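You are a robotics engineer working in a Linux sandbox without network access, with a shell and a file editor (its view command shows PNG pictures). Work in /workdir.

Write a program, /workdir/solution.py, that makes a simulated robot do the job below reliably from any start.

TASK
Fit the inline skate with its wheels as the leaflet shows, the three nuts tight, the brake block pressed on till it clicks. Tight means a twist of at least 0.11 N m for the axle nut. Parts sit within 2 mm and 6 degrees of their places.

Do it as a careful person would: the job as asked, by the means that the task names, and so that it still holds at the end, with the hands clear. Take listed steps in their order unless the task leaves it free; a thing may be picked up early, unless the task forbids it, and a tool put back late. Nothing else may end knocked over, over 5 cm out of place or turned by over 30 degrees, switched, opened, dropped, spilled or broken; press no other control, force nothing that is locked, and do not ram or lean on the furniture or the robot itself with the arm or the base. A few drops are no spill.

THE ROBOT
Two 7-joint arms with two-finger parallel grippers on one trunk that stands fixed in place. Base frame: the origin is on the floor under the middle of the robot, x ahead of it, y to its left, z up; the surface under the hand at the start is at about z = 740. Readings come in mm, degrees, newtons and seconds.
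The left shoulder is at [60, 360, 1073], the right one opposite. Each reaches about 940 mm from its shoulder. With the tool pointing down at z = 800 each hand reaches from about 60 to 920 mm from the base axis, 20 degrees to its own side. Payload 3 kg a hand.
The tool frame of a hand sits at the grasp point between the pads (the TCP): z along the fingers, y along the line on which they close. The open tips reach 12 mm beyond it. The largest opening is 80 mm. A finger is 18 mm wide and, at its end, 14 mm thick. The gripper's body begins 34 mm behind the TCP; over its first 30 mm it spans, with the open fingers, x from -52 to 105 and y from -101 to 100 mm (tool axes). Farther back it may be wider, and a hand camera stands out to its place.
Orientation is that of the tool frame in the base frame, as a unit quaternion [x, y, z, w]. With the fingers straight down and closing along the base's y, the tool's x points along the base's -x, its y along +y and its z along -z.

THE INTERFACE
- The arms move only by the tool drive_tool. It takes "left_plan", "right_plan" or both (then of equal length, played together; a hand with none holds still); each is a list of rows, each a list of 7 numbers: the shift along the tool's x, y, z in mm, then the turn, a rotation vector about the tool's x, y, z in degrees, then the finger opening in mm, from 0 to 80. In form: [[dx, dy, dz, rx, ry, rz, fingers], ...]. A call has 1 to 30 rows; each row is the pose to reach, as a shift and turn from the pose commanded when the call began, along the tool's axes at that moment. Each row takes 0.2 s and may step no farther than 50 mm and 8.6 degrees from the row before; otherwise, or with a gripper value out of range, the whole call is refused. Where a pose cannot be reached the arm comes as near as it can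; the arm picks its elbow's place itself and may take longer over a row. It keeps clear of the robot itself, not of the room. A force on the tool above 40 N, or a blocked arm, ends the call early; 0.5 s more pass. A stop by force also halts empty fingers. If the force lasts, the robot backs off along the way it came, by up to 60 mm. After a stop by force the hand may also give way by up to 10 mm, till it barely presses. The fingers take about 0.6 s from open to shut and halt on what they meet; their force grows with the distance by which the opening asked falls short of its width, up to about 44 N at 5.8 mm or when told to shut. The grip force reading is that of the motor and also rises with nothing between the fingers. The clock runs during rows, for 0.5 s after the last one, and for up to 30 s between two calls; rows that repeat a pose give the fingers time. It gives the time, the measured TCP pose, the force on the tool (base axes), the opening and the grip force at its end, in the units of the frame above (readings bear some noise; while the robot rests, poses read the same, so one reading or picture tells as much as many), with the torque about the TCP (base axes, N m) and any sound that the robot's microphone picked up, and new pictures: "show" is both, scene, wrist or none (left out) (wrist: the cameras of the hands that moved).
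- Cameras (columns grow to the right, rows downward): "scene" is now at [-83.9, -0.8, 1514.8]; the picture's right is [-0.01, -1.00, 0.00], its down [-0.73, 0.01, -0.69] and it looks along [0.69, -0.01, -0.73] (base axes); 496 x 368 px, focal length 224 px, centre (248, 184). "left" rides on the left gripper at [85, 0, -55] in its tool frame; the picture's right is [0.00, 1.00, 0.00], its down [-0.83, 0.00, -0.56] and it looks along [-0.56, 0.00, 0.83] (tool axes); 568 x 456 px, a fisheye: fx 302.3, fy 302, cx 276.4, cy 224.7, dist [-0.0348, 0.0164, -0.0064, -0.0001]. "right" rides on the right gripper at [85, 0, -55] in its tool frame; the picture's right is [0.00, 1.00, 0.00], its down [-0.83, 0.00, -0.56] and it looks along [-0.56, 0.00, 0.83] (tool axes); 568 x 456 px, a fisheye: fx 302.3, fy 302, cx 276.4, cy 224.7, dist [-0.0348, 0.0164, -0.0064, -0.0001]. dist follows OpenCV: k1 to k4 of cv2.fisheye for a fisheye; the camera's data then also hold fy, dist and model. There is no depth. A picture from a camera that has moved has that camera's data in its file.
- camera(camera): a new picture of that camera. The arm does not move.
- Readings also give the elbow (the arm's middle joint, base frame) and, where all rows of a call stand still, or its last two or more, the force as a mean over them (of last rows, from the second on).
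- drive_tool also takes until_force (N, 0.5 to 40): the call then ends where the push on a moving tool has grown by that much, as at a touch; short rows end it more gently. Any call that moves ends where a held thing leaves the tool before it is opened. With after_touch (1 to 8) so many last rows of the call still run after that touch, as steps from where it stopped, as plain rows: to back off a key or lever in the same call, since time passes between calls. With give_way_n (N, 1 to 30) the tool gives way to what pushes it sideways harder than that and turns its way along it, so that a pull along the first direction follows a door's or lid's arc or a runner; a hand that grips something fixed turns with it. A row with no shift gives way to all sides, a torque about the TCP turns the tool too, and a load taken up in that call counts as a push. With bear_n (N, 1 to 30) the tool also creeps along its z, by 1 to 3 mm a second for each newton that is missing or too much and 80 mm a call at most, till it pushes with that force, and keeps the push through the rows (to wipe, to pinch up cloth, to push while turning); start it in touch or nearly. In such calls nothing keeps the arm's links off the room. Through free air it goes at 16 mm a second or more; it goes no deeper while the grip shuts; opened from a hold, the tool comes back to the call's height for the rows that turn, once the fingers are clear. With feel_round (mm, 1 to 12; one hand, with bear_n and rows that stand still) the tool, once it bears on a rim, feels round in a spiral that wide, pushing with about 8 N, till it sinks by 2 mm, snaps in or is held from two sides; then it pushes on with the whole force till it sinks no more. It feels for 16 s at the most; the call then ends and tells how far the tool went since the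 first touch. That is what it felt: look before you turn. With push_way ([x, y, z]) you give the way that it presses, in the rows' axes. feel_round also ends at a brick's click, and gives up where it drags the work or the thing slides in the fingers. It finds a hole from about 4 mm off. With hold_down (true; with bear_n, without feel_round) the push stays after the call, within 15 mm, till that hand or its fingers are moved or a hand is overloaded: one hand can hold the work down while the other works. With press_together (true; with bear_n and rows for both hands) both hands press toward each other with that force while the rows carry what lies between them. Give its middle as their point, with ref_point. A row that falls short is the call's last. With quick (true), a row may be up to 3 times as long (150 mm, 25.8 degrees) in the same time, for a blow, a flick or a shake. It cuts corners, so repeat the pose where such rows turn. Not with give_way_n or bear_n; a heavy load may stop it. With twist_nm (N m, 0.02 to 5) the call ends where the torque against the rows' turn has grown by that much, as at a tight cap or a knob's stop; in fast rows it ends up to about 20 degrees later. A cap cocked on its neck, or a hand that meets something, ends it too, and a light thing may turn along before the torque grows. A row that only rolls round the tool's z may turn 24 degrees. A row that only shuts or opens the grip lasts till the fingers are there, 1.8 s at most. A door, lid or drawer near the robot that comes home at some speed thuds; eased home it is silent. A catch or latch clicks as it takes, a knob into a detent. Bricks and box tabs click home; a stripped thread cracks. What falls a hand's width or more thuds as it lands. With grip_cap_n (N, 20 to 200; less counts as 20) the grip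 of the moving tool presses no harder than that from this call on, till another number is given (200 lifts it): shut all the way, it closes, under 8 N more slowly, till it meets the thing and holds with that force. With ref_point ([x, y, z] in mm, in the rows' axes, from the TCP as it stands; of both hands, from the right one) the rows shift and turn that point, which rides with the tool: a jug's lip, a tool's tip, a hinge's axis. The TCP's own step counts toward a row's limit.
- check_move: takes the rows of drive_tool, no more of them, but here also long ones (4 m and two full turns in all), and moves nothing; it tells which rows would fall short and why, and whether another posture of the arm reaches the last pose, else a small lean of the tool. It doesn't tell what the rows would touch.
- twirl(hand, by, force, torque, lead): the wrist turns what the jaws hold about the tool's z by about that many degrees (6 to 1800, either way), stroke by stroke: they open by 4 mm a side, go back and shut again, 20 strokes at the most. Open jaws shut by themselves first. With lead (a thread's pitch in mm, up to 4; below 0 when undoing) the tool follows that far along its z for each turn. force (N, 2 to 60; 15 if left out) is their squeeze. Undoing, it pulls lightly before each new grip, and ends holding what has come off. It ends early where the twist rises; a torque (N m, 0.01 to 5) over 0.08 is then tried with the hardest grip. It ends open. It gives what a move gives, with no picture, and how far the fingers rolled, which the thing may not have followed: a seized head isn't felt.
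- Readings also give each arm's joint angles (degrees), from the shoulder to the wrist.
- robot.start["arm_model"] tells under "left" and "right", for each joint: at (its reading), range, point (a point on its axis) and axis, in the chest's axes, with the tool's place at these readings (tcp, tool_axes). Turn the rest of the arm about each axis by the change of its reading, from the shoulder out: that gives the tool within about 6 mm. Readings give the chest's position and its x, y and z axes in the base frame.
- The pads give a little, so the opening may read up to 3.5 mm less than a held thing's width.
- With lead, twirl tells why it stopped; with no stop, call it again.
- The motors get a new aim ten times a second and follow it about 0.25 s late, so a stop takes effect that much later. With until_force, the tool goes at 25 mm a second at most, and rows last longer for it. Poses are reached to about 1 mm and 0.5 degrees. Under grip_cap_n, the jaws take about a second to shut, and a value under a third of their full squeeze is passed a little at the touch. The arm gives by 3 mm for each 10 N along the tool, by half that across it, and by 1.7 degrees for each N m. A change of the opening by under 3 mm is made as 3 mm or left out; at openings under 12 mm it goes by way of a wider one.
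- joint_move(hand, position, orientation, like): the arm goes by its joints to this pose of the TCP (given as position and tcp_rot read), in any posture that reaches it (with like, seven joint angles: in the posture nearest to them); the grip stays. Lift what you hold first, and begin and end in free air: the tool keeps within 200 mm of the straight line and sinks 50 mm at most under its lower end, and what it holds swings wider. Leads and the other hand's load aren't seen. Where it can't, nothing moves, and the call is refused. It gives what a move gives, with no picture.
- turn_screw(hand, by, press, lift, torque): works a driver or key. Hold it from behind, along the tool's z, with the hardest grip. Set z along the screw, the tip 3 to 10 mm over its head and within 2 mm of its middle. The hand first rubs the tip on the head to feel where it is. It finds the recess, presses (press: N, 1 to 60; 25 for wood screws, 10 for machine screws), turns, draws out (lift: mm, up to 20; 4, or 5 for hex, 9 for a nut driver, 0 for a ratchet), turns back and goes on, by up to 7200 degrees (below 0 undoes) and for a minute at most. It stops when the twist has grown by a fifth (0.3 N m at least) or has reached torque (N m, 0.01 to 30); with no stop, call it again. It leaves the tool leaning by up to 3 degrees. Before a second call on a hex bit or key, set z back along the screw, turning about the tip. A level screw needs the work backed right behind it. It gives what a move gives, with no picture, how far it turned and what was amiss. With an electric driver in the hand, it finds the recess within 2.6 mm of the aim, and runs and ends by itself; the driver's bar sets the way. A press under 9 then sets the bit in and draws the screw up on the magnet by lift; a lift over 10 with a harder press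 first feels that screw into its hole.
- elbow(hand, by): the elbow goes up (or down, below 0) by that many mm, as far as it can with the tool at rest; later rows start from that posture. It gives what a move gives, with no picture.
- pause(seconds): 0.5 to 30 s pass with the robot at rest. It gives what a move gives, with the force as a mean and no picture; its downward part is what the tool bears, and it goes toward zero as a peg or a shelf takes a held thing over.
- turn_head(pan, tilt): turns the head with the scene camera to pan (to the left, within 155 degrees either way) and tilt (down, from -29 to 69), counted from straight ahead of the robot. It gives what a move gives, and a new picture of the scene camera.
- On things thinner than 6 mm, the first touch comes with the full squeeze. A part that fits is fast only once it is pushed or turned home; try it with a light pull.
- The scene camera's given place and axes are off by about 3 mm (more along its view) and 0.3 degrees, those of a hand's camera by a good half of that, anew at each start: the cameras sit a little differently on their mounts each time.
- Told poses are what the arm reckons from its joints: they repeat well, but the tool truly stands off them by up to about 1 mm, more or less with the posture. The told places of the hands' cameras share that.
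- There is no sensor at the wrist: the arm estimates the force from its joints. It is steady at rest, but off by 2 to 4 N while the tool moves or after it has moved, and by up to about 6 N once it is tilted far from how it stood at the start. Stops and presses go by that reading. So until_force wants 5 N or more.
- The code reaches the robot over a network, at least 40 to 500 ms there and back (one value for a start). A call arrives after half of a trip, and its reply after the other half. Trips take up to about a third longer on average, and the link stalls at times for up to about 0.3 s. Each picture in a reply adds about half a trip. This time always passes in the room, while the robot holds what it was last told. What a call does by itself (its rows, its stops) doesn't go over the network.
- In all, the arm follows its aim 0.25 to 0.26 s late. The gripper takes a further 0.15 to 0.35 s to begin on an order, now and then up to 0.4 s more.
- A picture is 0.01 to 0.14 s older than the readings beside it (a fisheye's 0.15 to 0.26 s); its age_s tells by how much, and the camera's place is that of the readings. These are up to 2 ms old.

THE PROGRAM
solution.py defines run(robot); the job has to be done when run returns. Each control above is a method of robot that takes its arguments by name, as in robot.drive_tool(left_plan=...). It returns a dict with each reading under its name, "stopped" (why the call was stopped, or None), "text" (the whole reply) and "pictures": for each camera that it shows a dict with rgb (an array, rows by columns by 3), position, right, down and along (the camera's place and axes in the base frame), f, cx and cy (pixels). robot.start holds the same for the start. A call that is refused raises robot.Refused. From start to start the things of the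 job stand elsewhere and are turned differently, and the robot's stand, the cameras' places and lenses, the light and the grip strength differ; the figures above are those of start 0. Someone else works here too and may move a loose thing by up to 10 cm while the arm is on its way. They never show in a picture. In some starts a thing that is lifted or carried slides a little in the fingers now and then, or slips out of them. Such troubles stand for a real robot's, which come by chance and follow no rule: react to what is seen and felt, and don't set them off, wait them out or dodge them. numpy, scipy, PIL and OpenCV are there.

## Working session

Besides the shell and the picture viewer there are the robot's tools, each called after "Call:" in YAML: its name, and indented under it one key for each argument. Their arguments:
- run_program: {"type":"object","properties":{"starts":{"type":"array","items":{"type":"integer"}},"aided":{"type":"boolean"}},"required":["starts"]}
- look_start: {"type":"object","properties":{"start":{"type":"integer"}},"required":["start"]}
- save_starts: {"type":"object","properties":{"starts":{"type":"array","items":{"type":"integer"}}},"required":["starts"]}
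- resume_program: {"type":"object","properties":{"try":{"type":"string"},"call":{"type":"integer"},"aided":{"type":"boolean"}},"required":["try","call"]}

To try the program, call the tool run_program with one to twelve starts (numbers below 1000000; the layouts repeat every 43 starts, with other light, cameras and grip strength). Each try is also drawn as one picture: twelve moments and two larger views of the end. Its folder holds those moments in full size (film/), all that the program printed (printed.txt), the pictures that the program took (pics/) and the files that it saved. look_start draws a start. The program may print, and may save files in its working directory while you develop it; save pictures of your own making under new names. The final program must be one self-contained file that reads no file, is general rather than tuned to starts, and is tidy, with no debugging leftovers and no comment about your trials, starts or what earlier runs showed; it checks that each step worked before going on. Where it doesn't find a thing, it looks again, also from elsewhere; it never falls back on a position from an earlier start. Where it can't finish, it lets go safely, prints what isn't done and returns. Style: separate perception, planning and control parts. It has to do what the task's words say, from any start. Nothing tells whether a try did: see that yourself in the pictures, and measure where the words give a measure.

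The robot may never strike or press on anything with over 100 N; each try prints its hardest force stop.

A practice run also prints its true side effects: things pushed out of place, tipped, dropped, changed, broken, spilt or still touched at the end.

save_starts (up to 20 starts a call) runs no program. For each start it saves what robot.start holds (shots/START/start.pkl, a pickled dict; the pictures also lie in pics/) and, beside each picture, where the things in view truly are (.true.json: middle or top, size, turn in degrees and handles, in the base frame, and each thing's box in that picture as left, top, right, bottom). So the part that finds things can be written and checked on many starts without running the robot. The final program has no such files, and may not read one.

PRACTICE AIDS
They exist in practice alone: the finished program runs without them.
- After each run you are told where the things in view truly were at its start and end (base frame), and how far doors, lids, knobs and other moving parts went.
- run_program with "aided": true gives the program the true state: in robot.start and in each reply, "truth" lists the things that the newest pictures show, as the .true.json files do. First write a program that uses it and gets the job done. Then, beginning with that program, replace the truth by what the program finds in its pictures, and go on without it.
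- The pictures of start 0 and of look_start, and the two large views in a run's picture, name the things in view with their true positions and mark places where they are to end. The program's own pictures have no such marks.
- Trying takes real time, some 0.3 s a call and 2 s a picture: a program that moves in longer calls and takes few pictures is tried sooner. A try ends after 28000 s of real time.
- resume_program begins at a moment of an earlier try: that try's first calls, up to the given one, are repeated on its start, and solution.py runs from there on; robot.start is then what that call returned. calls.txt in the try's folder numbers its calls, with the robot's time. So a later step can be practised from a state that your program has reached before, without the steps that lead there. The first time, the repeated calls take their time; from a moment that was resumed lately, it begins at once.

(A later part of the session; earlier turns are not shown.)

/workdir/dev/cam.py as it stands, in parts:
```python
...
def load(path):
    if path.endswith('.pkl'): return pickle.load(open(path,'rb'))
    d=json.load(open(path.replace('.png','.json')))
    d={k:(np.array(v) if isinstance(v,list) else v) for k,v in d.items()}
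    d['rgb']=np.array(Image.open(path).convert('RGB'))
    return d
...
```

```bash
cd /workdir && ls dev dev/hooks* 2>/dev/null; cat dev/build.sh; cat dev/lib.py; cat dev/trace.py 2>/dev/null || cat dev/*trace*; ls runs | tail -30
```

```text
dev:
ba0.py
base.py
build.sh
cam.py
clean.py
collect.py
diagA.py
fit0.py
full.sh
g0.py
geo.py
last.sh
lib.py
mounts.pkl
posts.py
stop1.py
sub.py
sum.sh
trace.py
#!/bin/bash
# build.sh [hooks...]: writes solution.py, with dev hooks appended if named
cd /workdir/src; cat a_head.py b_model.py c_view.py d_cal.py e_detect.py f_plan.py g_control.py h_job.py > /workdir/dev/clean.py
cp /workdir/dev/clean.py /workdir/solution.py
for h in "$@"; do cat /workdir/dev/$h.py >> /workdir/solution.py; done
python3 -m py_compile /workdir/solution.py && wc -l /workdir/solution.py
import sys,glob,os,pickle,time; sys.path.insert(0,'/workdir/dev')
import cam
from copy import copy
from functools import cached_property
from clean import *
np.set_printoptions(suppress=True,precision=2,linewidth=200)
PP={0:(495,10),1:(495,10),2:(545,-140),3:(595,-40),4:(495,-40),5:(595,10),6:(545,10),7:(645,-40),8:(495,-90),9:(495,10),10:(595,-90),15:(545,-40)}
def V(path,mount=None,width=None):
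    p=pickle.load(open(path+'.pkl','rb'))
    v=View(p,Pose(np.array(p['tcp']),Rotation.from_quat(p['quat'])),width or p.get('width',80),mount or CAMERA_MOUNT); return v
def draw(view,shape,pose,half=50,s=5,gam=0.7,mask=True):
    c=view.project(pose.position+UP*np.mean([r[1] for r in shape.rings])); o=c-half
    M=np.array([[s,0,-o[0]*s],[0,s,-o[1]*s]],float)
    im=cv2.warpAffine(cam.gam(view.picture['rgb'],gam),M,(2*half*s,2*half*s),flags=cv2.INTER_CUBIC)
    if mask:
        m=cv2.warpAffine(view.open_sight,M,(2*half*s,2*half*s)); e=cv2.morphologyEx((m>.5).astype(np.uint8),cv2.MORPH_GRADIENT,np.ones((2,2),np.uint8)); im[e>0]=(255,0,255)
    t=Trace(view,shape,pose)
    if len(t.runs):
      off,cl=t.offsets(pose)
      for r,a,b in zip(t.pixels(pose),off,cl):
        for q in r[1:3]: cv2.circle(im,tuple(((q-o)*s).round().astype(int).tolist()),1,(0,255,0) if abs(a)<.8 and b>.3 else (0,80,255),-1)
    return im
M={k:Pose(a,Rotation.from_quat(b)) for k,(a,b) in pickle.load(open('/workdir/dev/mounts.pkl','rb')).items()}
def meanscore(data,sh):
    tot=n=0
    for vs,pose in data:
        for v in vs:
            t=Trace(v,sh,pose)
            if len(t.runs): tot+=t.scores(pose,np.zeros((1,3)))[0]; n+=len(t.runs)
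    return tot/max(n,1)
def tune(mk,x,data,freedom,rounds=3,steps=(0.6,0.3,0.15)):
    x=dict(x)
    for st in steps[:rounds]:
        data=[(vs,refine(vs,mk(**x),p,freedom).pose) for vs,p in data]
        for k in x:
            c=[(meanscore(data,mk(**dict(x,**{k:x[k]+st*j}))),j) for j in (-2,-1,0,1,2)]
            x[k]=round(x[k]+st*max(c)[1],2)
    fits=[refine(vs,mk(**x),p,freedom) for vs,p in data]
    print(x,np.array([f.support for f in fits])); return x,fits
import json
from PIL import Image
def _up(t): return Pose(np.array(t[0]), Rotation.from_quat(t[1]))
def run_views(d):
    out={}
    for call,side,tool,opening,mount in pickle.load(open(f'/workdir/runs/{d}/views.pkl','rb')): out[call]=(side,tool,opening,mount)
    return out
def RV(d,call):
    side,tool,opening,mount=run_views(d)[call]
    fs=sorted((x for x in glob.glob(f'/workdir/runs/{d}/pics/*.png') if not os.path.basename(x).startswith('000_')),key=lambda x:int(os.path.basename(x).split('_')[0]))
    f=fs[list(run_views(d)).index(call)]
    return View(cam.load(f),_up(tool),opening,_up(mount))
def states(d): return pickle.load(open(f'/workdir/runs/{d}/states.pkl','rb'))
STEPS = {s.name: s for s in (LOWER_BEARING, SPACER_STEP, WHEEL_STEP, UPPER_BEARING, PLATE_STEP, WASHER_STEP, NUT_STEP, BLOCK_STEP)}
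KINDS = {s.kind.name: s.kind for s in STEPS.values()}
def site_of(st):
    s=Site(_up(st['kit'])); s.things=[Thing(KINDS[k],_up(p)) for k,p in st['things']]
    for p,(tip,done) in zip(s.axles+[s.stud],st['posts']): p.tip,p.done=_up(tip),[STEPS[n] for n in done]
    return s
def V0(path):
    p=pickle.load(open(path+'.pkl','rb')); c=Pose(np.array(p['position']),Rotation.from_matrix(cam.axes(p).T))
    return View(p,c.compose(CAMERA_MOUNT.relative(Pose(vec()))),80,CAMERA_MOUNT)


# ---- development hooks ----
import time as _time, pickle as _pickle, traceback as _tb, functools as _ft
np.set_printoptions(suppress=True, precision=2, linewidth=220)
_S = dict(call=0, t=0.0, views=[], truth=[], t0=_time.time(), job=None)
_LOG = open('log.txt', 'w')
STOP_AT = None
SKIP = None
RESUME = None
def log(*a):
    print(f"[{_S['call']} {_S['t']:.0f}s]", *a, file=_LOG, flush=True)
def _rel(p):
    j = _S['job']
    return (j.site.kit.to_local(p) if j and j.site else np.array(p)).round(1)
def _pp(p): return (p.position.tolist(), p.rotation.as_quat().tolist())
def _up(t): return Pose(np.array(t[0]), Rotation.from_quat(t[1]))
class _Proxy:
    def __init__(s, r): s._r = r; s.start = r.start; s.Refused = r.Refused
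    def __getattr__(s, n):
        f = getattr(s._r, n)
        def g(**k):
            rep = f(**k); _S['call'] += 1; _S['t'] = rep.get('t', _S['t'])
            if rep.get('truth'): _S['truth'] = rep['truth']
            if n != 'camera':
                side = k.get('hand') or ('left' if 'left_plan' in k else 'right')
                o = {a: b for a, b in k.items() if not a.endswith('_plan') and a != 'hand'}
                R = Rotation.from_quat(rep[side + '_tcp_rot'])
                st = (rep['stopped'] or '').replace('the force on the tool changed by as much as was asked', 'TOUCH').replace("; the commanded pose now lies on the row's line, as far along as the tool got", '').replace('stopped in ', '')[:150]
                log('   ', n[:5], side[0], len(k.get(side + '_plan', [])), o or '', np.array(rep[side + '_position']), 'h%.1f' % heading_of(R), 't%.1f' % (180 - Pose(vec(), R).tilt),
                    'w', rep[side + '_grip_width'], 'F', np.array(rep[side + '_ft_force']).round(0), 'e%.0f' % elbow_swing(side, Pose(np.array(rep[side + '_position']), R), np.array(rep[side + '_elbow'])), st, rep.get('heard') or '')
            if n == 'twirl':
                if s._r.start.get('truth'):
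                    tr = s._r.camera(camera=k['hand']).get('truth') or []; _S['call'] += 1
                    _S['views'].append((_S['call'],) + _S['views'][-1][1:])
                else: tr = []
                p = np.array(rep[k['hand'] + '_position'])
                log('  rolled', rep.get('fingers rolled'), rep.get('strokes'), [(t['centre'], t.get('yaw')) for t in tr if 'nut' in t['name'] and 'centre' in t and apart(t['centre'], p) < 10], rep.get('heard') or '')
            return rep
        return g
def _wrap(owner, name, show):
    f = owner[name] if isinstance(owner, dict) else getattr(owner, name)
    static = not isinstance(owner, dict) and isinstance(owner.__dict__[name], staticmethod)
    def g(*a, **k):
        t = _time.process_time(); r = f(*a, **k); d = _time.process_time() - t
        try: m = show(r, *a, **k)
        except Exception as e: m = 'show failed %r' % e
        if m is not None: log(name, m, '(%.1fs cpu)' % d if d > 1 else '')
        return r
    if isinstance(owner, dict): owner[name] = g
    else: setattr(owner, name, staticmethod(g) if static else g)
def _err(p):
    c = [t for t in _S['truth'] if 'centre' in t]
    if not c: return ''
    t = min(c, key=lambda t: np.linalg.norm(np.array(t['centre']) - p))
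    if np.linalg.norm(np.array(t['centre']) - p) > 15: return ''
    return 'err %s %s tilt %s' % (t['name'], (p - np.array(t['centre'])).round(1), t.get('tilt'))
def _fit(f): return '%s tilt %.1f sup %.2f n %d %s' % (_rel(f.pose.position), f.pose.tilt, f.support, f.runs, _err(f.pose.position))
def _look(r, arm):
    _S['views'].append((_S['call'], arm.side, _pp(r.tool), r.opening, _pp(arm.mount)))
    _pickle.dump(_S['views'], open('views.pkl', 'wb'))
_wrap(Arm, 'look', _look)
_G = globals()
_wrap(_G, 'find_kit', lambda r, v: r and (r.position, r.yaw))
_wrap(_G, 'calibrate', lambda r, *a: r and ('mount', r[0].position - CAMERA_MOUNT.position, (r[0].rotation * CAMERA_MOUNT.rotation.inv()).as_rotvec(degrees=True), 'pattern', r[1].position, round(r[1].yaw, 2)) or 'FAILED')
_wrap(_G, 'recognise', lambda r, v, k, *a: '%s views %d %s' % (k.name, len(v), _fit(r)))
_wrap(_G, 'detect', lambda r, v, k, s, w: '%s wanted %d: %s' % (k.name, w, [(_rel(t.pose.position).tolist(), round(t.pose.tilt)) for t in r]))
_wrap(_G, 'measure_post', lambda r, v, p, reach: '%s views %d reach %.0f sup %.2f tip %s' % (p.name, len(v), reach, r, _rel(p.tip.position)))
_wrap(_G, 'plan_set_down', lambda r, *a: r and '%s h%.0f t%.0f' % (_rel(r.position), heading_of(r.rotation), 180 - r.tilt))
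_wrap(Job, 'check_load', lambda r, arm, v: 'views %d load %s tilt %.1f yaw %.1f w %.1f %s' % (len(v), arm.load.pose.position, arm.load_pose.tilt, arm.load_pose.yaw, arm.load.width, _err(arm.load_pose.position)))
_wrap(Job, 'pick', lambda r, j, arm, th, g: '%s %s ok=%s h%.0f t%.0f open %.0f exact %s rel %.0f cost %.1f' % (th.kind.name, arm.side, r, heading_of(g.tool.rotation), 180 - g.tool.tilt, g.opening, g.exact, g.release, g.cost))
_wrap(Job, 'try_on', lambda r, arm, step, tip, rot: '%s ok=%s height %.1f (seat %.1f)' % (step.name, r, arm.load_pose.position[2] - tip.position[2], step.seat))
_wrap(Post, 'proud', lambda r, p, step, h: '%s %.1f' % (step.name, r))
_wrap(Job, 'find_on_post', lambda r, *a: str(r))
_wrap(Job, 'feel_board', lambda r, *a: '%.2f' % r)
_loc = locate
def locate(views, shape, guess, reach, *a):
    f = _loc(views, shape, guess, reach, *a)
    import sys
    if sys._getframe(1).f_code.co_name in ('check_load', 'find_on_post'): log('  locate reach', reach, _fit(f), 'moved', (f.pose.position - guess.position).round(1))
    return f
_STEPS = {s.name: s for s in (LOWER_BEARING, SPACER_STEP, WHEEL_STEP, UPPER_BEARING, PLATE_STEP, WASHER_STEP, NUT_STEP, BLOCK_STEP)}
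_KINDS = {s.kind.name: s.kind for s in _STEPS.values()}
def _dump(j):
    s = j.site
    return dict(kit=_pp(s.kit), things=[(t.kind.name, _pp(t.pose)) for t in s.things], posts=[(_pp(p.tip), [d.name for d in p.done]) for p in s.axles + [s.stud]],
                arms={k: (_pp(a.mount), _pp(a.aim), a.opening) for k, a in j.arms.items()}, parked=list(j.parked), to_fit={k.name: n for k, n in j.to_fit.items()},
                to_do=[(st.name, p) for st, p in j.to_do], call=_S['call'])
def _restore(j, d):
    s = j.site = Site(_up(d['kit'])); s.things = [Thing(_KINDS[k], _up(p)) for k, p in d['things']]
    for p, (tip, done) in zip(s.axles + [s.stud], d['posts']): p.tip, p.done = _up(tip), [_STEPS[n] for n in done]
    for k, (m, aim, o) in d['arms'].items(): a = j.arms[k]; a.mount, a.aim, a.opening = _up(m), _up(aim), o
    j.parked = set(d['parked']); j.to_fit = {_KINDS[k]: n for k, n in d['to_fit'].items()}; j.to_do = [(_STEPS[n], p) for n, p in d['to_do']]
    _S['call'] = d['call']
_set_up, _fitstep = Job.set_up, Job.fit
def _set_up2(j):
    _S['job'] = j
    if RESUME: _restore(j, RESUME)
    else: _set_up(j)
    if SKIP: j.to_do = [x for x in j.to_do if not SKIP(*x)]
def _fit2(j, step, post):
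    _S.setdefault('states', []).append(_dump(j)); _pickle.dump(_S['states'], open('states.pkl', 'wb'))
    log('=====', step.name, post.name, 'real %.0f min' % ((_time.time() - _S['t0']) / 60))
    if STOP_AT and STOP_AT(step, post): raise Unfinished('the development stop was reached')
    _fitstep(j, step, post)
Job.set_up, Job.fit = _set_up2, _fit2
_run, _print = run, print
def run(robot):
    def p(*a, **k):
        _print(*[str(x)[:160] for x in a], **k)
        if 'file' not in k: log('PRINT', *a)
    _G['print'] = p
    try: _run(_Proxy(robot))
    except Exception:
        _print(_tb.format_exc()[-1500:]); log(_tb.format_exc())
    _print('calls', _S['call'], 'robot time', _S['t'], 'real min %.1f' % ((_time.time() - _S['t0']) / 60))
023_start50
024_start43
024_start44
024_start47
024_start50
024_start53
024_start58
025_start100
025_start101
025_start86
025_start88
025_start89
025_start90
025_start91
025_start93
025_start94
025_start96
026_start100
027_start130
027_start131
027_start132
027_start133
027_start134
027_start136
027_start137
027_start139
027_start143
027_start144
027_start179
027_start182
```

```bash
cd /workdir && grep -n "SURROUNDINGS" -A2 dev/clean.py | head -12; python3 - <<'E'
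import json,glob
f=sorted(glob.glob('/workdir/shots/15/pics/*scene*.true.json'))[0]
for t in json.load(open(f)) if isinstance(json.load(open(f)),list) else json.load(open(f))['things']:
    if not any(k in t['name'] for k in ('bearing','spacer','washer')): print(t)
E
ls /tmp/*.py | tail -20; cat dev/sub.py; cat dev/cam.py | head -60
```

```text
798:        taken = [self.inside(places, box) for box in SKATE + SURROUNDINGS]
799-        for thing in self.things:
800-            x, y, _ = thing.pose.to_local(self.kit.to_world(places)).transpose(2, 0, 1)
--
816:                   for x0, x1, y0, y1, height in SKATE + RAILS + SURROUNDINGS]
817-        columns += [(x, y, 0, 0, 5, 14) for x, y in PEGS
818-                    if without is None or apart(self.kit.to_local(without.pose.position), (x, y)) > 4]
{'name': 'skate wheel', 'centre': [804.0, -215.0, 764.0], 'size': [60.0, 60.0, 23.0], 'yaw': 179.0, 'tilt': 0, 'foot_top_z': [752.0, 775.0], 'box': [267, 149, 280, 159]}
{'name': 'skate wheel', 'centre': [618.0, -285.0, 764.0], 'size': [60.0, 60.0, 23.0], 'yaw': 10.0, 'tilt': 0, 'foot_top_z': [752.0, 775.0], 'box': [290, 175, 304, 187]}
{'name': 'skate wheel', 'centre': [535.0, -457.0, 764.0], 'size': [60.0, 60.0, 23.0], 'yaw': -155.0, 'tilt': 0, 'foot_top_z': [752.0, 775.0], 'box': [335, 186, 350, 198]}
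{'name': 'frame plate', 'centre': [545.0, -40.0, 764.0], 'size': [194.0, 32.0, 4.0], 'yaw': -90.0, 'tilt': 0, 'foot_top_z': [762.0, 766.0], 'box': [217, 193, 265, 203]}
/tmp/a.py
/tmp/e.py
/tmp/e1.py
/tmp/e2.py
/tmp/e3.py
/tmp/e4.py
/tmp/t.py
/tmp/t1.py
/tmp/t10.py
/tmp/t2.py
/tmp/t3.py
/tmp/t4.py
/tmp/t5.py
/tmp/t6.py
/tmp/t7.py
/tmp/t8.py
/tmp/t9.py
/tmp/v.py
def sub(p,pairs):
    p='/workdir/'+p; s=open(p).read()
    for a,b in pairs:
        if isinstance(a,tuple): a=s[s.index(a[0]):s.index(a[1],s.index(a[0]))] if a[1] else s[s.index(a[0]):]
        assert s.count(a)==1,(p,a[:60],s.count(a))
        s=s.replace(a,b)
    open(p,'w').write(s)
import numpy as np, cv2, pickle, json
from PIL import Image
def load(path):
    if path.endswith('.pkl'): return pickle.load(open(path,'rb'))
    d=json.load(open(path.replace('.png','.json')))
    d={k:(np.array(v) if isinstance(v,list) else v) for k,v in d.items()}
    d['rgb']=np.array(Image.open(path).convert('RGB'))
    return d
def axes(p):
    M=np.array([p['right'],p['down'],p['along']],float)
    U,_,V=np.linalg.svd(M); return U@V
def project(p,X):
    X=np.asarray(X,float); c=(X-p['position'])@axes(p).T
    if p.get('model')=='fisheye':
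        r=np.hypot(c[...,0],c[...,1]); th=np.arctan2(r,c[...,2]); k=p['dist']; t2=th*th
        td=th*(1+t2*(k[0]+t2*(k[1]+t2*(k[2]+t2*k[3])))); s=td/np.maximum(r,1e-9)
    else: s=1/c[...,2]
    return np.stack([p['cx']+p['f']*c[...,0]*s,p['cy']+p.get('fy',p['f'])*c[...,1]*s],-1)
def ray(p,uv):
    uv=np.asarray(uv,float); x=(uv[...,0]-p['cx'])/p['f']; y=(uv[...,1]-p['cy'])/p.get('fy',p['f'])
    if p.get('model')=='fisheye':
        td=np.hypot(x,y); th=td.copy(); k=p['dist']
        for _ in range(12):
            t2=th*th; th=td/(1+t2*(k[0]+t2*(k[1]+t2*(k[2]+t2*k[3]))))
        s=np.sin(th)/np.maximum(td,1e-9); c=np.stack([x*s,y*s,np.cos(th)],-1)
    else:
        c=np.stack([x,y,np.ones_like(x)],-1); c/=np.linalg.norm(c,axis=-1,keepdims=True)
    return c@axes(p)
def hit(p,uv,z):
    d=ray(p,uv); t=(z-p['position'][2])/d[...,2]
    return p['position']+d*t[...,None]
def patch(p,o,u,v,nu,nv,interp=cv2.INTER_CUBIC):
    j,i=np.meshgrid(np.arange(nu),np.arange(nv))
    X=np.array(o,float)+j[...,None]*np.array(u,float)+i[...,None]*np.array(v,float)
    uv=project(p,X).astype(np.float32)
    return cv2.remap(p['rgb'],uv[...,0],uv[...,1],interp)
def top(p,x0,x1,y0,y1,z,s=2.0,grid=0):
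    # x up, y left
    im=patch(p,[x1,y1,z],[0,-1/s,0],[-1/s,0,0],int((y1-y0)*s),int((x1-x0)*s)).copy()
    if grid:
        for x in range(int(np.ceil(x0/grid))*grid,int(x1),grid):
            r=min(int((x1-x)*s),im.shape[0]-1); im[r,::4]=(0,255,0); cv2.putText(im,str(x),(0,r),0,0.4,(255,0,255),1)
        for y in range(int(np.ceil(y0/grid))*grid,int(y1)+1,grid):
            c=int((y1-y)*s)
            if c<im.shape[1]: im[::4,c]=(0,255,0); cv2.putText(im,str(y),(c,10),0,0.4,(255,0,255),1)
    return im
def side(p,x,y0,y1,z0,z1,s=6.0,grid=0):
    im=patch(p,[x,y1,z1],[0,-1/s,0],[0,0,-1/s],int((y1-y0)*s),int((z1-z0)*s)).copy()
    if grid:
        for z in range(int(np.ceil(z0/grid))*grid,int(z1),grid):
            r=int((z1-z)*s)
            if r<im.shape[0]: im[r,::4]=(0,255,0); cv2.putText(im,str(z),(0,r),0,0.4,(255,0,255),1)
        for y in range(int(np.ceil(y0/grid))*grid,int(y1)+1,grid):
            c=int((y1-y)*s)
            if c<im.shape[1]: im[::4,c]=(0,255,0); cv2.putText(im,str(y),(c,10),0,0.4,(255,0,255),1)
    return im
def tri(obs):
    A=np.zeros((3,3)); b=np.zeros(3)
    for p,uv in obs:
        d=ray(p,np.array(uv,float)); P=np.eye(3)-np.outer(d,d); A+=P; b+=P@p['position']
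```

```bash
cd /workdir && grep -n "^SURROUNDINGS" -A1 dev/clean.py; grep -n "SURROUNDINGS =" dev/clean.py solution.py; ls -t /tmp/*.py | head -3; cat $(ls -t /tmp/*.py | head -1); cat dev/sum.sh dev/full.sh; dev/sum.sh runs/027_start143 0 80 | cut -c1-200
```

```text
/tmp/a.py
/tmp/e.py
/tmp/t10.py
exec(open('/workdir/dev/lib.py').read())
PP.update({11:(495,-90),19:(495,-90),12:(495,-40),16:(495,-40),17:(495,-40),13:(595,10),18:(545,10),14:(495,-140)})
def mk(W,L,a):
    c=[turn('y',a-25).apply(vec(0,y*W/2,z*L)) for y,z in ((-1,0),(1,0),(1,1),(-1,1))]
    return Shape(lines=tuple(zip(c,np.roll(c,1,axis=0))))
VS=[(k,HeadView(pickle.load(open(f'/workdir/shots/{k}/start.pkl','rb'))['pictures']['scene']),Pose(vec(*PP[k%43],752))) for k in range(20)]
def fit(v,kit,sh):
    stand = kit.compose(LEAFLET_STAND)
    return max((locate([v], sh, Pose(stand.position, turn('z', yaw) * stand.rotation), LEAFLET_PLAY, spin=2.0) for yaw in range(-9, 10, 3)), key=lambda fit: fit.support)
best=(0,)
for W,L,a in product((425,432),(300,315,330,345),(25,30,35)):
    s=np.mean([fit(v,kit,mk(W,L,a)).support for k,v,kit in VS[::2]]); print((W,L,a),round(s,2),end=' ')
    best=max(best,(s,W,L,a))
sh=mk(*best[1:]); data=[([v],fit(v,kit,sh).pose) for k,v,kit in VS]
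x,f=tune(mk,dict(zip('WLa',best[1:])),data,(9,9,0,0,0,2),steps=(2,1,1),rounds=3)
sh=mk(**x)
cam.save([draw(v,replace(sh,rings=((0.1,140),)),g.pose,half=55,s=3,gam=1,mask=False) for (k,v,kit),g in list(zip(VS,f))[8:20:1]][1::2],cols=3)
print([(k,kit.to_local(g.pose.position).round()[:2].tolist(),round(g.pose.yaw)) for (k,v,kit),g in zip(VS,f)])
#!/bin/bash
# sum.sh run_dir [from] [to]: log without plain drives
awk -v a=${2:-0} -v b=${3:-99999} '{c=substr($1,2)+0} c>=a && c<=b' $1/log.txt | grep -v -E '^\[[0-9]+ [0-9]+s\] +drive' | grep -v '  locate' | sed -e 's/ err [a-z ]*\[/ e[/' -e 's/np.float64//g' | cut -c1-${W:-150}
#!/bin/bash
awk -v a=${2:-0} -v b=${3:-99999} '{c=substr($1,2)+0} c>=a && c<=b' $1/log.txt | sed -e "s/{'until_force': 5.0}/UF/" -e "s/{'bear_n': \([0-9.]*\), 'give_way_n': [0-9.]*}/B\1/" -e 's/     drive//' -e 's/ ([a-z]* hand)//' | cut -c1-${W:-170}
[3 3s] find_kit (array([ 549.54, -135.01,  752.  ]), 0.0) 
[6 11s] feel_board 752.30 
[14 22s] calibrate ('mount', array([ 1.47,  1.85, -0.76]), array([ 0.1 , -0.21,  0.01]), 'pattern', array([ 555.19, -139.7 ,  752.3 ]), 0.04) (1.5s cp
[23 37s] recognise wheel views 3 [ 143.1 -307.4    7.8] tilt 0.0 sup 0.64 n 103 e[ 0.5  1.  -3.9] tilt 0 
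[23 37s] recognise wheel views 2 [  77.9 -428.6    5.2] tilt 0.0 sup 0.83 n 53 e[-0.6  0.7 -6.5] tilt 0 
[23 37s] recognise wheel views 2 [ 35.  -98.6  19. ] tilt 0.0 sup 0.30 n 48  
[23 37s] detect wheel wanted 3: [([143.1, -307.4, 11.5], 0)] (1.6s cpu)
[23 37s] recognise nut views 2 [  65.5 -334.4    2.8] tilt 0.0 sup 0.77 n 45  
[23 37s] recognise nut views 2 [  82.9 -174.9    3.8] tilt 0.0 sup 0.73 n 49  
[23 37s] recognise nut views 2 [  12.5 -420.8    1.5] tilt 0.0 sup 0.70 n 49  
[23 37s] recognise nut views 3 [310.7   0.5   4.4] tilt 89.7 sup 0.40 n 85  (2.7s cpu)
[23 37s] recognise nut views 2 [ 332.8 -134.2  -13. ] tilt 140.6 sup 0.52 n 60  (1.9s cpu)
[23 37s] detect nut wanted 3: [([65.5, -334.4, 8.0], 0), ([82.9, -174.9, 8.0], 0), ([310.7, 0.5, -1.2], 90)] (6.0s cpu)
[23 37s] recognise brake block views 3 [ 195.3 -417.     7.1] tilt 0.0 sup 0.63 n 88  
[23 37s] detect brake block wanted 1: [([195.3, -417.0, 12.5], 0)] (1.2s cpu)
[24 49s] PRINT Trying again, as the right arm was stopped: stopped in row 11 (right hand): the force on the tool passed its limit at 47 N (the reading
[29 57s] find_kit (array([ 504.07, -135.52,  752.  ]), 2.0) 
[32 64s] feel_board 752.50 
[40 76s] calibrate ('mount', array([ 1.08,  1.99, -1.13]), array([ 0.17, -0.07, -0.03]), 'pattern', array([ 495.03, -139.21,  752.5 ]), 0.02) (1.3s cp
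[42 84s]     elbow l 0 {'by': 300} [429.9 480.1 999.8] h-0.1 t0.3 w 79.6 F [-2. -1. -1.] e9  
[50 92s] recognise wheel views 3 [ 203.6 -307.3    6.5] tilt 0.0 sup 0.59 n 98 e[ 0.8  0.5 -5. ] tilt 0 
[50 92s] recognise wheel views 2 [ -31.  -360.9    6.7] tilt 0.0 sup 0.65 n 58 e[-0.9  0.9 -4.8] tilt 0 
[50 92s] recognise wheel views 3 [ 140.1 -428.9    5.7] tilt 0.0 sup 0.62 n 94 e[ 1.2 -0.1 -5.8] tilt 0 
[50 92s] detect wheel wanted 3: [([-31.0, -360.9, 11.5], 0), ([140.1, -428.9, 11.5], 0), ([203.6, -307.3, 11.5], 0)] (1.8s cpu)
[50 92s] recognise nut views 3 [ 127.8 -334.6    1.9] tilt 0.0 sup 0.63 n 83  
[50 92s] recognise nut views 3 [ 145.3 -172.9   -0.6] tilt 0.0 sup 0.66 n 78  
[50 92s] recognise nut views 2 [  73.3 -421.1   -0.6] tilt 0.0 sup 0.68 n 49  
[50 92s] recognise nut views 2 [ -90.8 -193.5   -2.6] tilt 102.4 sup 0.46 n 48  (2.1s cpu)
[50 92s] recognise nut views 3 [ 181.  -441.5  -13.8] tilt 0.0 sup 0.00 n 0  
[50 92s] recognise nut views 2 [ -53.8 -325.3   -6.1] tilt 84.5 sup 0.45 n 62  (2.3s cpu)
[50 92s] detect nut wanted 3: [([-90.8, -193.5, 0.2], 102)] (7.3s cpu)
[50 92s] recognise brake block views 3 [ 154.  -343.6   10.5] tilt 0.0 sup 0.00 n 0  
[50 92s] recognise brake block views 3 [ 264.1 -116.9    3.8] tilt 0.0 sup 0.00 n 0  
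[50 92s] recognise brake block views 3 [ 172.2 -210.4    3.2] tilt 0.0 sup 0.00 n 0  
[50 92s] recognise brake block views 2 [  56.  -319.7   16.1] tilt 0.0 sup 0.00 n 0  (3.1s cpu)
[50 92s] detect brake block wanted 1: [] (5.6s cpu)
[54 112s] recognise plate views 2 [ 1.3 -0.4  6.5] tilt 0.0 sup 0.67 n 144 e[ 1.3 -0.6 -5. ] tilt 0 
[57 120s] feel_board 751.40 
[65 131s] calibrate ('mount', array([ 2.25, -0.65,  5.92]), array([-0.09, -0.33, -0.  ]), 'pattern', array([ 494.63, -139.86,  753.42]), 0.09) 
[73 143s] recognise nut views 3 [ 143.8 -175.4   -2.7] tilt 0.0 sup 0.53 n 80  
[73 143s] recognise nut views 3 [ 126.5 -334.9   -3.8] tilt 0.0 sup 0.00 n 0  
[73 143s] recognise nut views 3 [ 211.4 -472.2   -0.4] tilt 0.0 sup 0.00 n 0  
[73 143s] recognise nut views 2 [  69.9 -420.7   -3.2] tilt 0.0 sup 0.68 n 50  
[73 143s] recognise nut views 2 [ -90.5 -179.9    4.7] tilt 80.2 sup 0.00 n 0  (2.3s cpu)
[73 143s] detect nut wanted 2: [] (5.2s cpu)
```

```bash
cd /workdir && for d in runs/025_* runs/027_*; do n=$(grep -c 'try_on.*ok=True' $d/log.txt); f=$(grep -c 'try_on.*ok=False' $d/log.txt); echo "$d ok $n miss $f; plate: $(grep 'recognise plate' $d/log.txt | tail -1 | cut -c1-80)"; done; grep -h 'check_load views [2-9]' runs/027_*/log.txt runs/025_*/log.txt | grep -v 'views 3' | cut -c1-150 | head -30; grep -h "locate reach" runs/027_*/log.txt runs/025_*/log.txt | awk '{print $5}' | sort | uniq -c
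```

```text
runs/025_start100 ok 9 miss 0; plate: [27 51s] recognise plate views 2 [ 2.3 -0.3  8.6] tilt 0.0 sup 0.82 n 144 err fr
runs/025_start101 ok 18 miss 3; plate: [407 630s] recognise plate views 2 [ 0.3  0.4 11.5] tilt 0.0 sup 0.67 n 129 err 
runs/025_start86 ok 18 miss 0; plate: [373 580s] recognise plate views 2 [ 0.5  0.3 10.3] tilt 0.0 sup 0.59 n 129 err 
runs/025_start88 ok 13 miss 0; plate: [384 702s] recognise plate views 2 [ 1.2  1.4 10.5] tilt 0.0 sup 0.75 n 131 err 
runs/025_start89 ok 17 miss 3; plate: [428 698s] recognise plate views 2 [ 0.8  0.5 12.2] tilt 0.0 sup 0.72 n 129 err 
runs/025_start90 ok 17 miss 15; plate: [593 874s] recognise plate views 2 [ 1.6 -0.1 12.4] tilt 0.0 sup 0.72 n 129 err 
runs/025_start91 ok 20 miss 0; plate: [376 636s] recognise plate views 2 [ 1.3 -0.1 13.1] tilt 0.0 sup 0.69 n 129 err 
runs/025_start93 ok 15 miss 0; plate: [485 860s] recognise plate views 2 [ 0.1 -0.1 11.7] tilt 0.0 sup 0.73 n 129 err 
runs/025_start94 ok 20 miss 0; plate: [379 654s] recognise plate views 2 [ 0.1 -0.  12.3] tilt 0.0 sup 0.70 n 129 err 
runs/025_start96 ok 17 miss 3; plate: [470 838s] recognise plate views 2 [ 0.7 -0.6 11.3] tilt 0.0 sup 0.75 n 130 err 
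runs/027_start130 ok 15 miss 0; plate: [366 589s] recognise plate views 2 [ 1.3 -0.7 11.6] tilt 0.0 sup 0.71 n 129 err 
runs/027_start131 ok 20 miss 0; plate: [426 776s] recognise plate views 2 [-0.2  0.2 11.7] tilt 0.0 sup 0.71 n 129 err 
runs/027_start132 ok 19 miss 96; plate: [411 688s] recognise plate views 2 [ 1.9 -0.7 12.6] tilt 0.0 sup 0.71 n 131 err 
runs/027_start133 ok 20 miss 0; plate: [405 646s] recognise plate views 2 [ 0.  -0.6 11.9] tilt 0.0 sup 0.71 n 129 err 
runs/027_start134 ok 20 miss 0; plate: [372 711s] recognise plate views 2 [-0.4 -0.5 12.2] tilt 0.0 sup 0.72 n 129 err 
runs/027_start136 ok 18 miss 1; plate: [490 781s] recognise plate views 2 [ 1.3  0.4 11.7] tilt 0.0 sup 0.70 n 129 err 
runs/027_start137 ok 20 miss 1; plate: [393 681s] recognise plate views 2 [-0.7  0.1 11.4] tilt 0.0 sup 0.69 n 129 err 
runs/027_start139 ok 20 miss 0; plate: [405 636s] recognise plate views 2 [ 0.1  0.4 11.8] tilt 0.0 sup 0.67 n 129 err 
runs/027_start143 ok 1 miss 0; plate: [54 112s] recognise plate views 2 [ 1.3 -0.4  6.5] tilt 0.0 sup 0.67 n 144 err f
runs/027_start144 ok 18 miss 0; plate: [407 645s] recognise plate views 2 [ 0.6 -0.  11.4] tilt 0.0 sup 0.75 n 129 err 
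runs/027_start179 ok 18 miss 1; plate: [471 886s] recognise plate views 2 [ 0.7  1.1 11.5] tilt 0.0 sup 0.73 n 129 err 
runs/027_start182 ok 20 miss 0; plate: [400 667s] recognise plate views 2 [ 1.1  0.  12.6] tilt 0.0 sup 0.72 n 129 err 
[107 184s] check_load views 2 load [ 0.07  0.02 10.22] tilt 0.7 yaw -0.3 w 20.0 err wheel bearing [0.3 0.4 0.3] tilt 0 
[724 1393s] check_load views 2 load [-1.76  0.99 13.77] tilt 0.4 yaw -150.4 w 29.6 err brake block [2.3 0.1 0.5] tilt 178 
[874 1608s] check_load views 2 load [-1.14 -1.26 13.76] tilt 0.2 yaw -150.5 w 29.6 err brake block [ 2.8 -1.9  0.7] tilt 179 
[1024 1822s] check_load views 2 load [-1.11 -1.28 14.15] tilt 0.5 yaw -150.2 w 29.2 err brake block [ 2.9 -1.5  0.8] tilt 178 
[1172 2035s] check_load views 2 load [-1.8   1.12 14.03] tilt 0.3 yaw -150.8 w 28.9 err brake block [ 3.  -0.1  1.2] tilt 179 
[1319 2246s] check_load views 2 load [-1.7  -1.   13.58] tilt 0.3 yaw -150.9 w 28.6 err brake block [ 1.8 -1.3  0.6] tilt 180 
[1457 2445s] check_load views 2 load [-1.09  1.1  14.13] tilt 0.4 yaw -151.0 w 28.6 err brake block [1.9 0.2 1.3] tilt 180 
[225 427s] check_load views 2 load [-1.75 -0.52  5.93] tilt 0.2 yaw -0.3 w 58.4 err skate wheel [ 1.1 -0.8  0.4] tilt 1 
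[306 584s] check_load views 2 load [-0.51  0.17 10.16] tilt 0.0 yaw 0.1 w 19.9 err wheel bearing [0.9 1.  1.1] tilt 0 
[558 878s] check_load views 2 load [ 3.34 -0.06 11.19] tilt 0.3 yaw -0.4 w 15.6 err axle washer [-0.  -0.1  0.3] tilt 0 
[466 802s] check_load views 2 load [-0.82 -0.15  9.26] tilt 0.3 yaw 30.1 w 15.7 err axle washer [ 1.6 -0.2 -0.3] tilt 0 
[578 1057s] check_load views 2 load [ 0.52 -0.03  9.18] tilt 0.4 yaw 0.2 w 20.9 err axle nut [-0.3  0.8  0.7] tilt 0 
[54 93s] check_load views 2 load [-0.34 -0.12  9.94] tilt 0.2 yaw 0.5 w 20.1 err wheel bearing [ 0.1 -0.1  0.9] tilt 0 
[634 1177s] check_load views 2 load [-0.45 -0.26 10.35] tilt 0.3 yaw 0.0 w 20.4 err axle nut [-0.8 -0.5  0.6] tilt 1 
[161 247s] check_load views 2 load [-0.57  0.15  8.16] tilt 0.5 yaw 0.2 w 12.2 err bearing spacer [ 0.3 -0.5  0.8] tilt 3 
[220 337s] check_load views 2 load [-1.22  0.07  7.74] tilt 0.4 yaw 44.5 w 12.2 err bearing spacer [1.1 0.3 0.1] tilt 7 
[364 562s] check_load views 2 load [0.85 0.21 9.84] tilt 0.0 yaw 0.1 w 20.1 err wheel bearing [-1.5  0.1  1.4] tilt 0 
[483 738s] check_load views 2 load [0.62 0.22 8.84] tilt 0.4 yaw 30.7 w 16.0 err axle washer [-0.2  0.   0.9] tilt 3 
[137 230s] check_load views 2 load [-0.4   0.    8.21] tilt 0.0 yaw -0.4 w 11.5 err bearing spacer [-0.4  0.3 -0.9] tilt 0 
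[150 250s] check_load views 2 load [-1.12  0.03  8.21] tilt 0.2 yaw -0.5 w 11.5 err bearing spacer [ 0.5 -0.2 -0.9] tilt 6 
[630 1006s] check_load views 2 load [-5.21  0.09 10.05] tilt 0.3 yaw 0.1 w 20.6 err axle nut [ 3.9 -0.3 -2.3] tilt 2 
[177 257s] check_load views 2 load [-0.35 -0.41  8.37] tilt 0.2 yaw -0.5 w 12.1 err bearing spacer [-1.8  0.   1.9] tilt 0 
[267 387s] check_load views 2 load [-0.33 -0.31  8.66] tilt 0.4 yaw -0.1 w 11.7 err bearing spacer [-1.7 -0.   0.6] tilt 0 
[279 403s] check_load views 2 load [-0.11 -0.11  8.66] tilt 0.2 yaw -0.1 w 11.6 err bearing spacer [-1.9 -0.2  0.4] tilt 3 
[504 841s] check_load views 2 load [-0.03  0.06  9.97] tilt 0.6 yaw -0.1 w 20.5 err axle nut [ 1.3 -0.7  0.5] tilt 1 
[508 901s] check_load views 2 load [ 0.04 -0.1   9.41] tilt 0.1 yaw 0.0 w 15.6 err axle washer [-0.8  0.3  1.3] tilt 1 
[519 916s] check_load views 2 load [-0.14 -0.09  9.41] tilt 0.0 yaw 0.0 w 15.6 err axle washer [-0.8  0.   0.9] tilt 1 
      9 1.5
      3 10.0
    496 2.5
```

```bash
cd /workdir && grep -h PRINT runs/024_*/log.txt runs/025_*/log.txt runs/027_*/log.txt | cut -c1-130 | grep -v "fitted\|Not done\|calls"
```

```text
[473 729s] PRINT Stopped, as the washer on the middle axle stands 1.9 mm proud.
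[212 338s] PRINT Trying again, as the wheel slipped out of the right hand
[29 63s] PRINT Stopped, as the right arm was stopped: stopped in row 12 (right hand): the force on the tool passed its limit at 40
[546 1069s] PRINT Stopped, as no washer is to be found within reach.
[519 787s] PRINT Stopped, as the washer on the middle axle stands 1.9 mm proud.
[44 73s] PRINT Stopped, as the right camera could not be calibrated.
[180 331s] PRINT Trying again, as the spacer slipped out of the left hand
[325 578s] PRINT Stopped, as row 1 steps farther than a row can; nothing moved.
[646 1335s] PRINT Stopped, as the nut on the toe axle does not tighten.
[612 1372s] PRINT Stopped, as the nut on the toe axle does not tighten.
[427 767s] PRINT Stopped, as the middle axle is not to be seen.
[537 869s] PRINT Trying again, as the washer slipped out of the left hand
[693 1342s] PRINT Stopped, as the nut on the middle axle does not tighten.
[91 140s] PRINT Trying again, as the bearing slipped out of the left hand
[524 780s] PRINT Trying again, as the bearing slipped out of the left hand
[656 964s] PRINT Trying again, as the washer slipped out of the left hand
[804 1494s] PRINT Stopped, as the nut on the middle axle does not tighten.
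[599 1057s] PRINT Stopped, as row 1 steps farther than a row can; nothing moved.
[175 323s] PRINT Trying again, as the spacer slipped out of the right hand
[250 450s] PRINT Trying again, as the wheel slipped out of the right hand
[680 1482s] PRINT Stopped, as the nut on the middle axle does not tighten.
[430 687s] PRINT Trying again, as the washer slipped out of the left hand
[470 752s] PRINT Stopped, as no washer is to be found within reach.
[30 57s] PRINT Trying again, as the board is not where it was seen
[1580 2625s] PRINT Stopped, as the brake block does not go onto the brake stud.
[362 585s] PRINT Trying again, as the bearing slipped out of the left hand
[409 778s] PRINT Trying again, as the washer slipped out of the left hand
[741 1289s] PRINT Stopped, as no nut is to be found within reach.
[24 49s] PRINT Trying again, as the right arm was stopped: stopped in row 11 (right hand): the force on the tool passed its limit 
[198 408s] PRINT Stopped, as the toe axle is not to be seen.
[603 1076s] PRINT Stopped, as no nut is to be found within reach.
[719 1477s] PRINT Stopped, as no nut is to be found within reach.
```

```bash
cd /workdir && for d in runs/025_* runs/027_*; do grep -h 'recognise' $d/log.txt | awk -v d=$d '{for(i=1;i<=NF;i++){if($i=="tilt"&&!t)t=$(i+1); if($i=="sup")s=$(i+1)}; if(t>4&&t<176&&s>0.3) print substr(d,6), $0; t=0}' | sed -e 's/recognise//' -e 's/([0-9.]*s cpu)//' | cut -c1-150; done | grep -v start143 | head -70
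```

```text
025_start100 [192 344s]  spacer views 2 [ 121.6 -145.7   -0.2] tilt 84.1 sup 0.43 n 44  
025_start89 [569 912s]  washer views 2 [215.7 250.8   0.9] tilt 13.5 sup 0.58 n 71 err axle washer [-0.5  0.4 -0.5] tilt 0 
025_start90 [23 34s]  wheel views 2 [ -51.5 -256.9    7.2] tilt 28.0 sup 0.80 n 52 err skate wheel [ 0.3  1.2 -0.8] tilt 29 
025_start90 [318 464s]  spacer views 2 [ -88.  -242.   -11.5] tilt 81.8 sup 0.59 n 46  
025_start90 [440 652s]  wheel views 2 [ -53.  -259.4    9.9] tilt 28.3 sup 0.53 n 112 err skate wheel [-1.2 -1.3  1.9] tilt 29 
025_start90 [442 660s]  wheel views 3 [ -52.4 -258.8    9.9] tilt 29.1 sup 0.55 n 161 err skate wheel [-0.6 -0.7  1.8] tilt 29 
027_start130 [23 36s]  nut views 2 [ -70.  -210.2   -0.3] tilt 89.4 sup 0.34 n 62  
027_start130 [23 36s]  nut views 2 [ -50.9 -231.6    1. ] tilt 94.7 sup 0.44 n 62  
027_start130 [443 703s]  washer views 3 [110.9 155.7  10. ] tilt 88.2 sup 0.39 n 65  
027_start132 [684 1330s]  brake block views 2 [  80.7 -393.3   17. ] tilt 92.5 sup 0.78 n 133 err brake block [-1.2 -1.2 -0.4] tilt 88 
027_start133 [23 36s]  wheel views 2 [ -56.1 -260.6    7.3] tilt 29.1 sup 0.86 n 46 err skate wheel [-1.5 -2.4 -0.4] tilt 29 
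027_start133 [252 411s]  wheel views 2 [ -54.8 -258.8    9.2] tilt 29.4 sup 0.79 n 110 err skate wheel [-0.2 -0.6  1.5] tilt 29 
```

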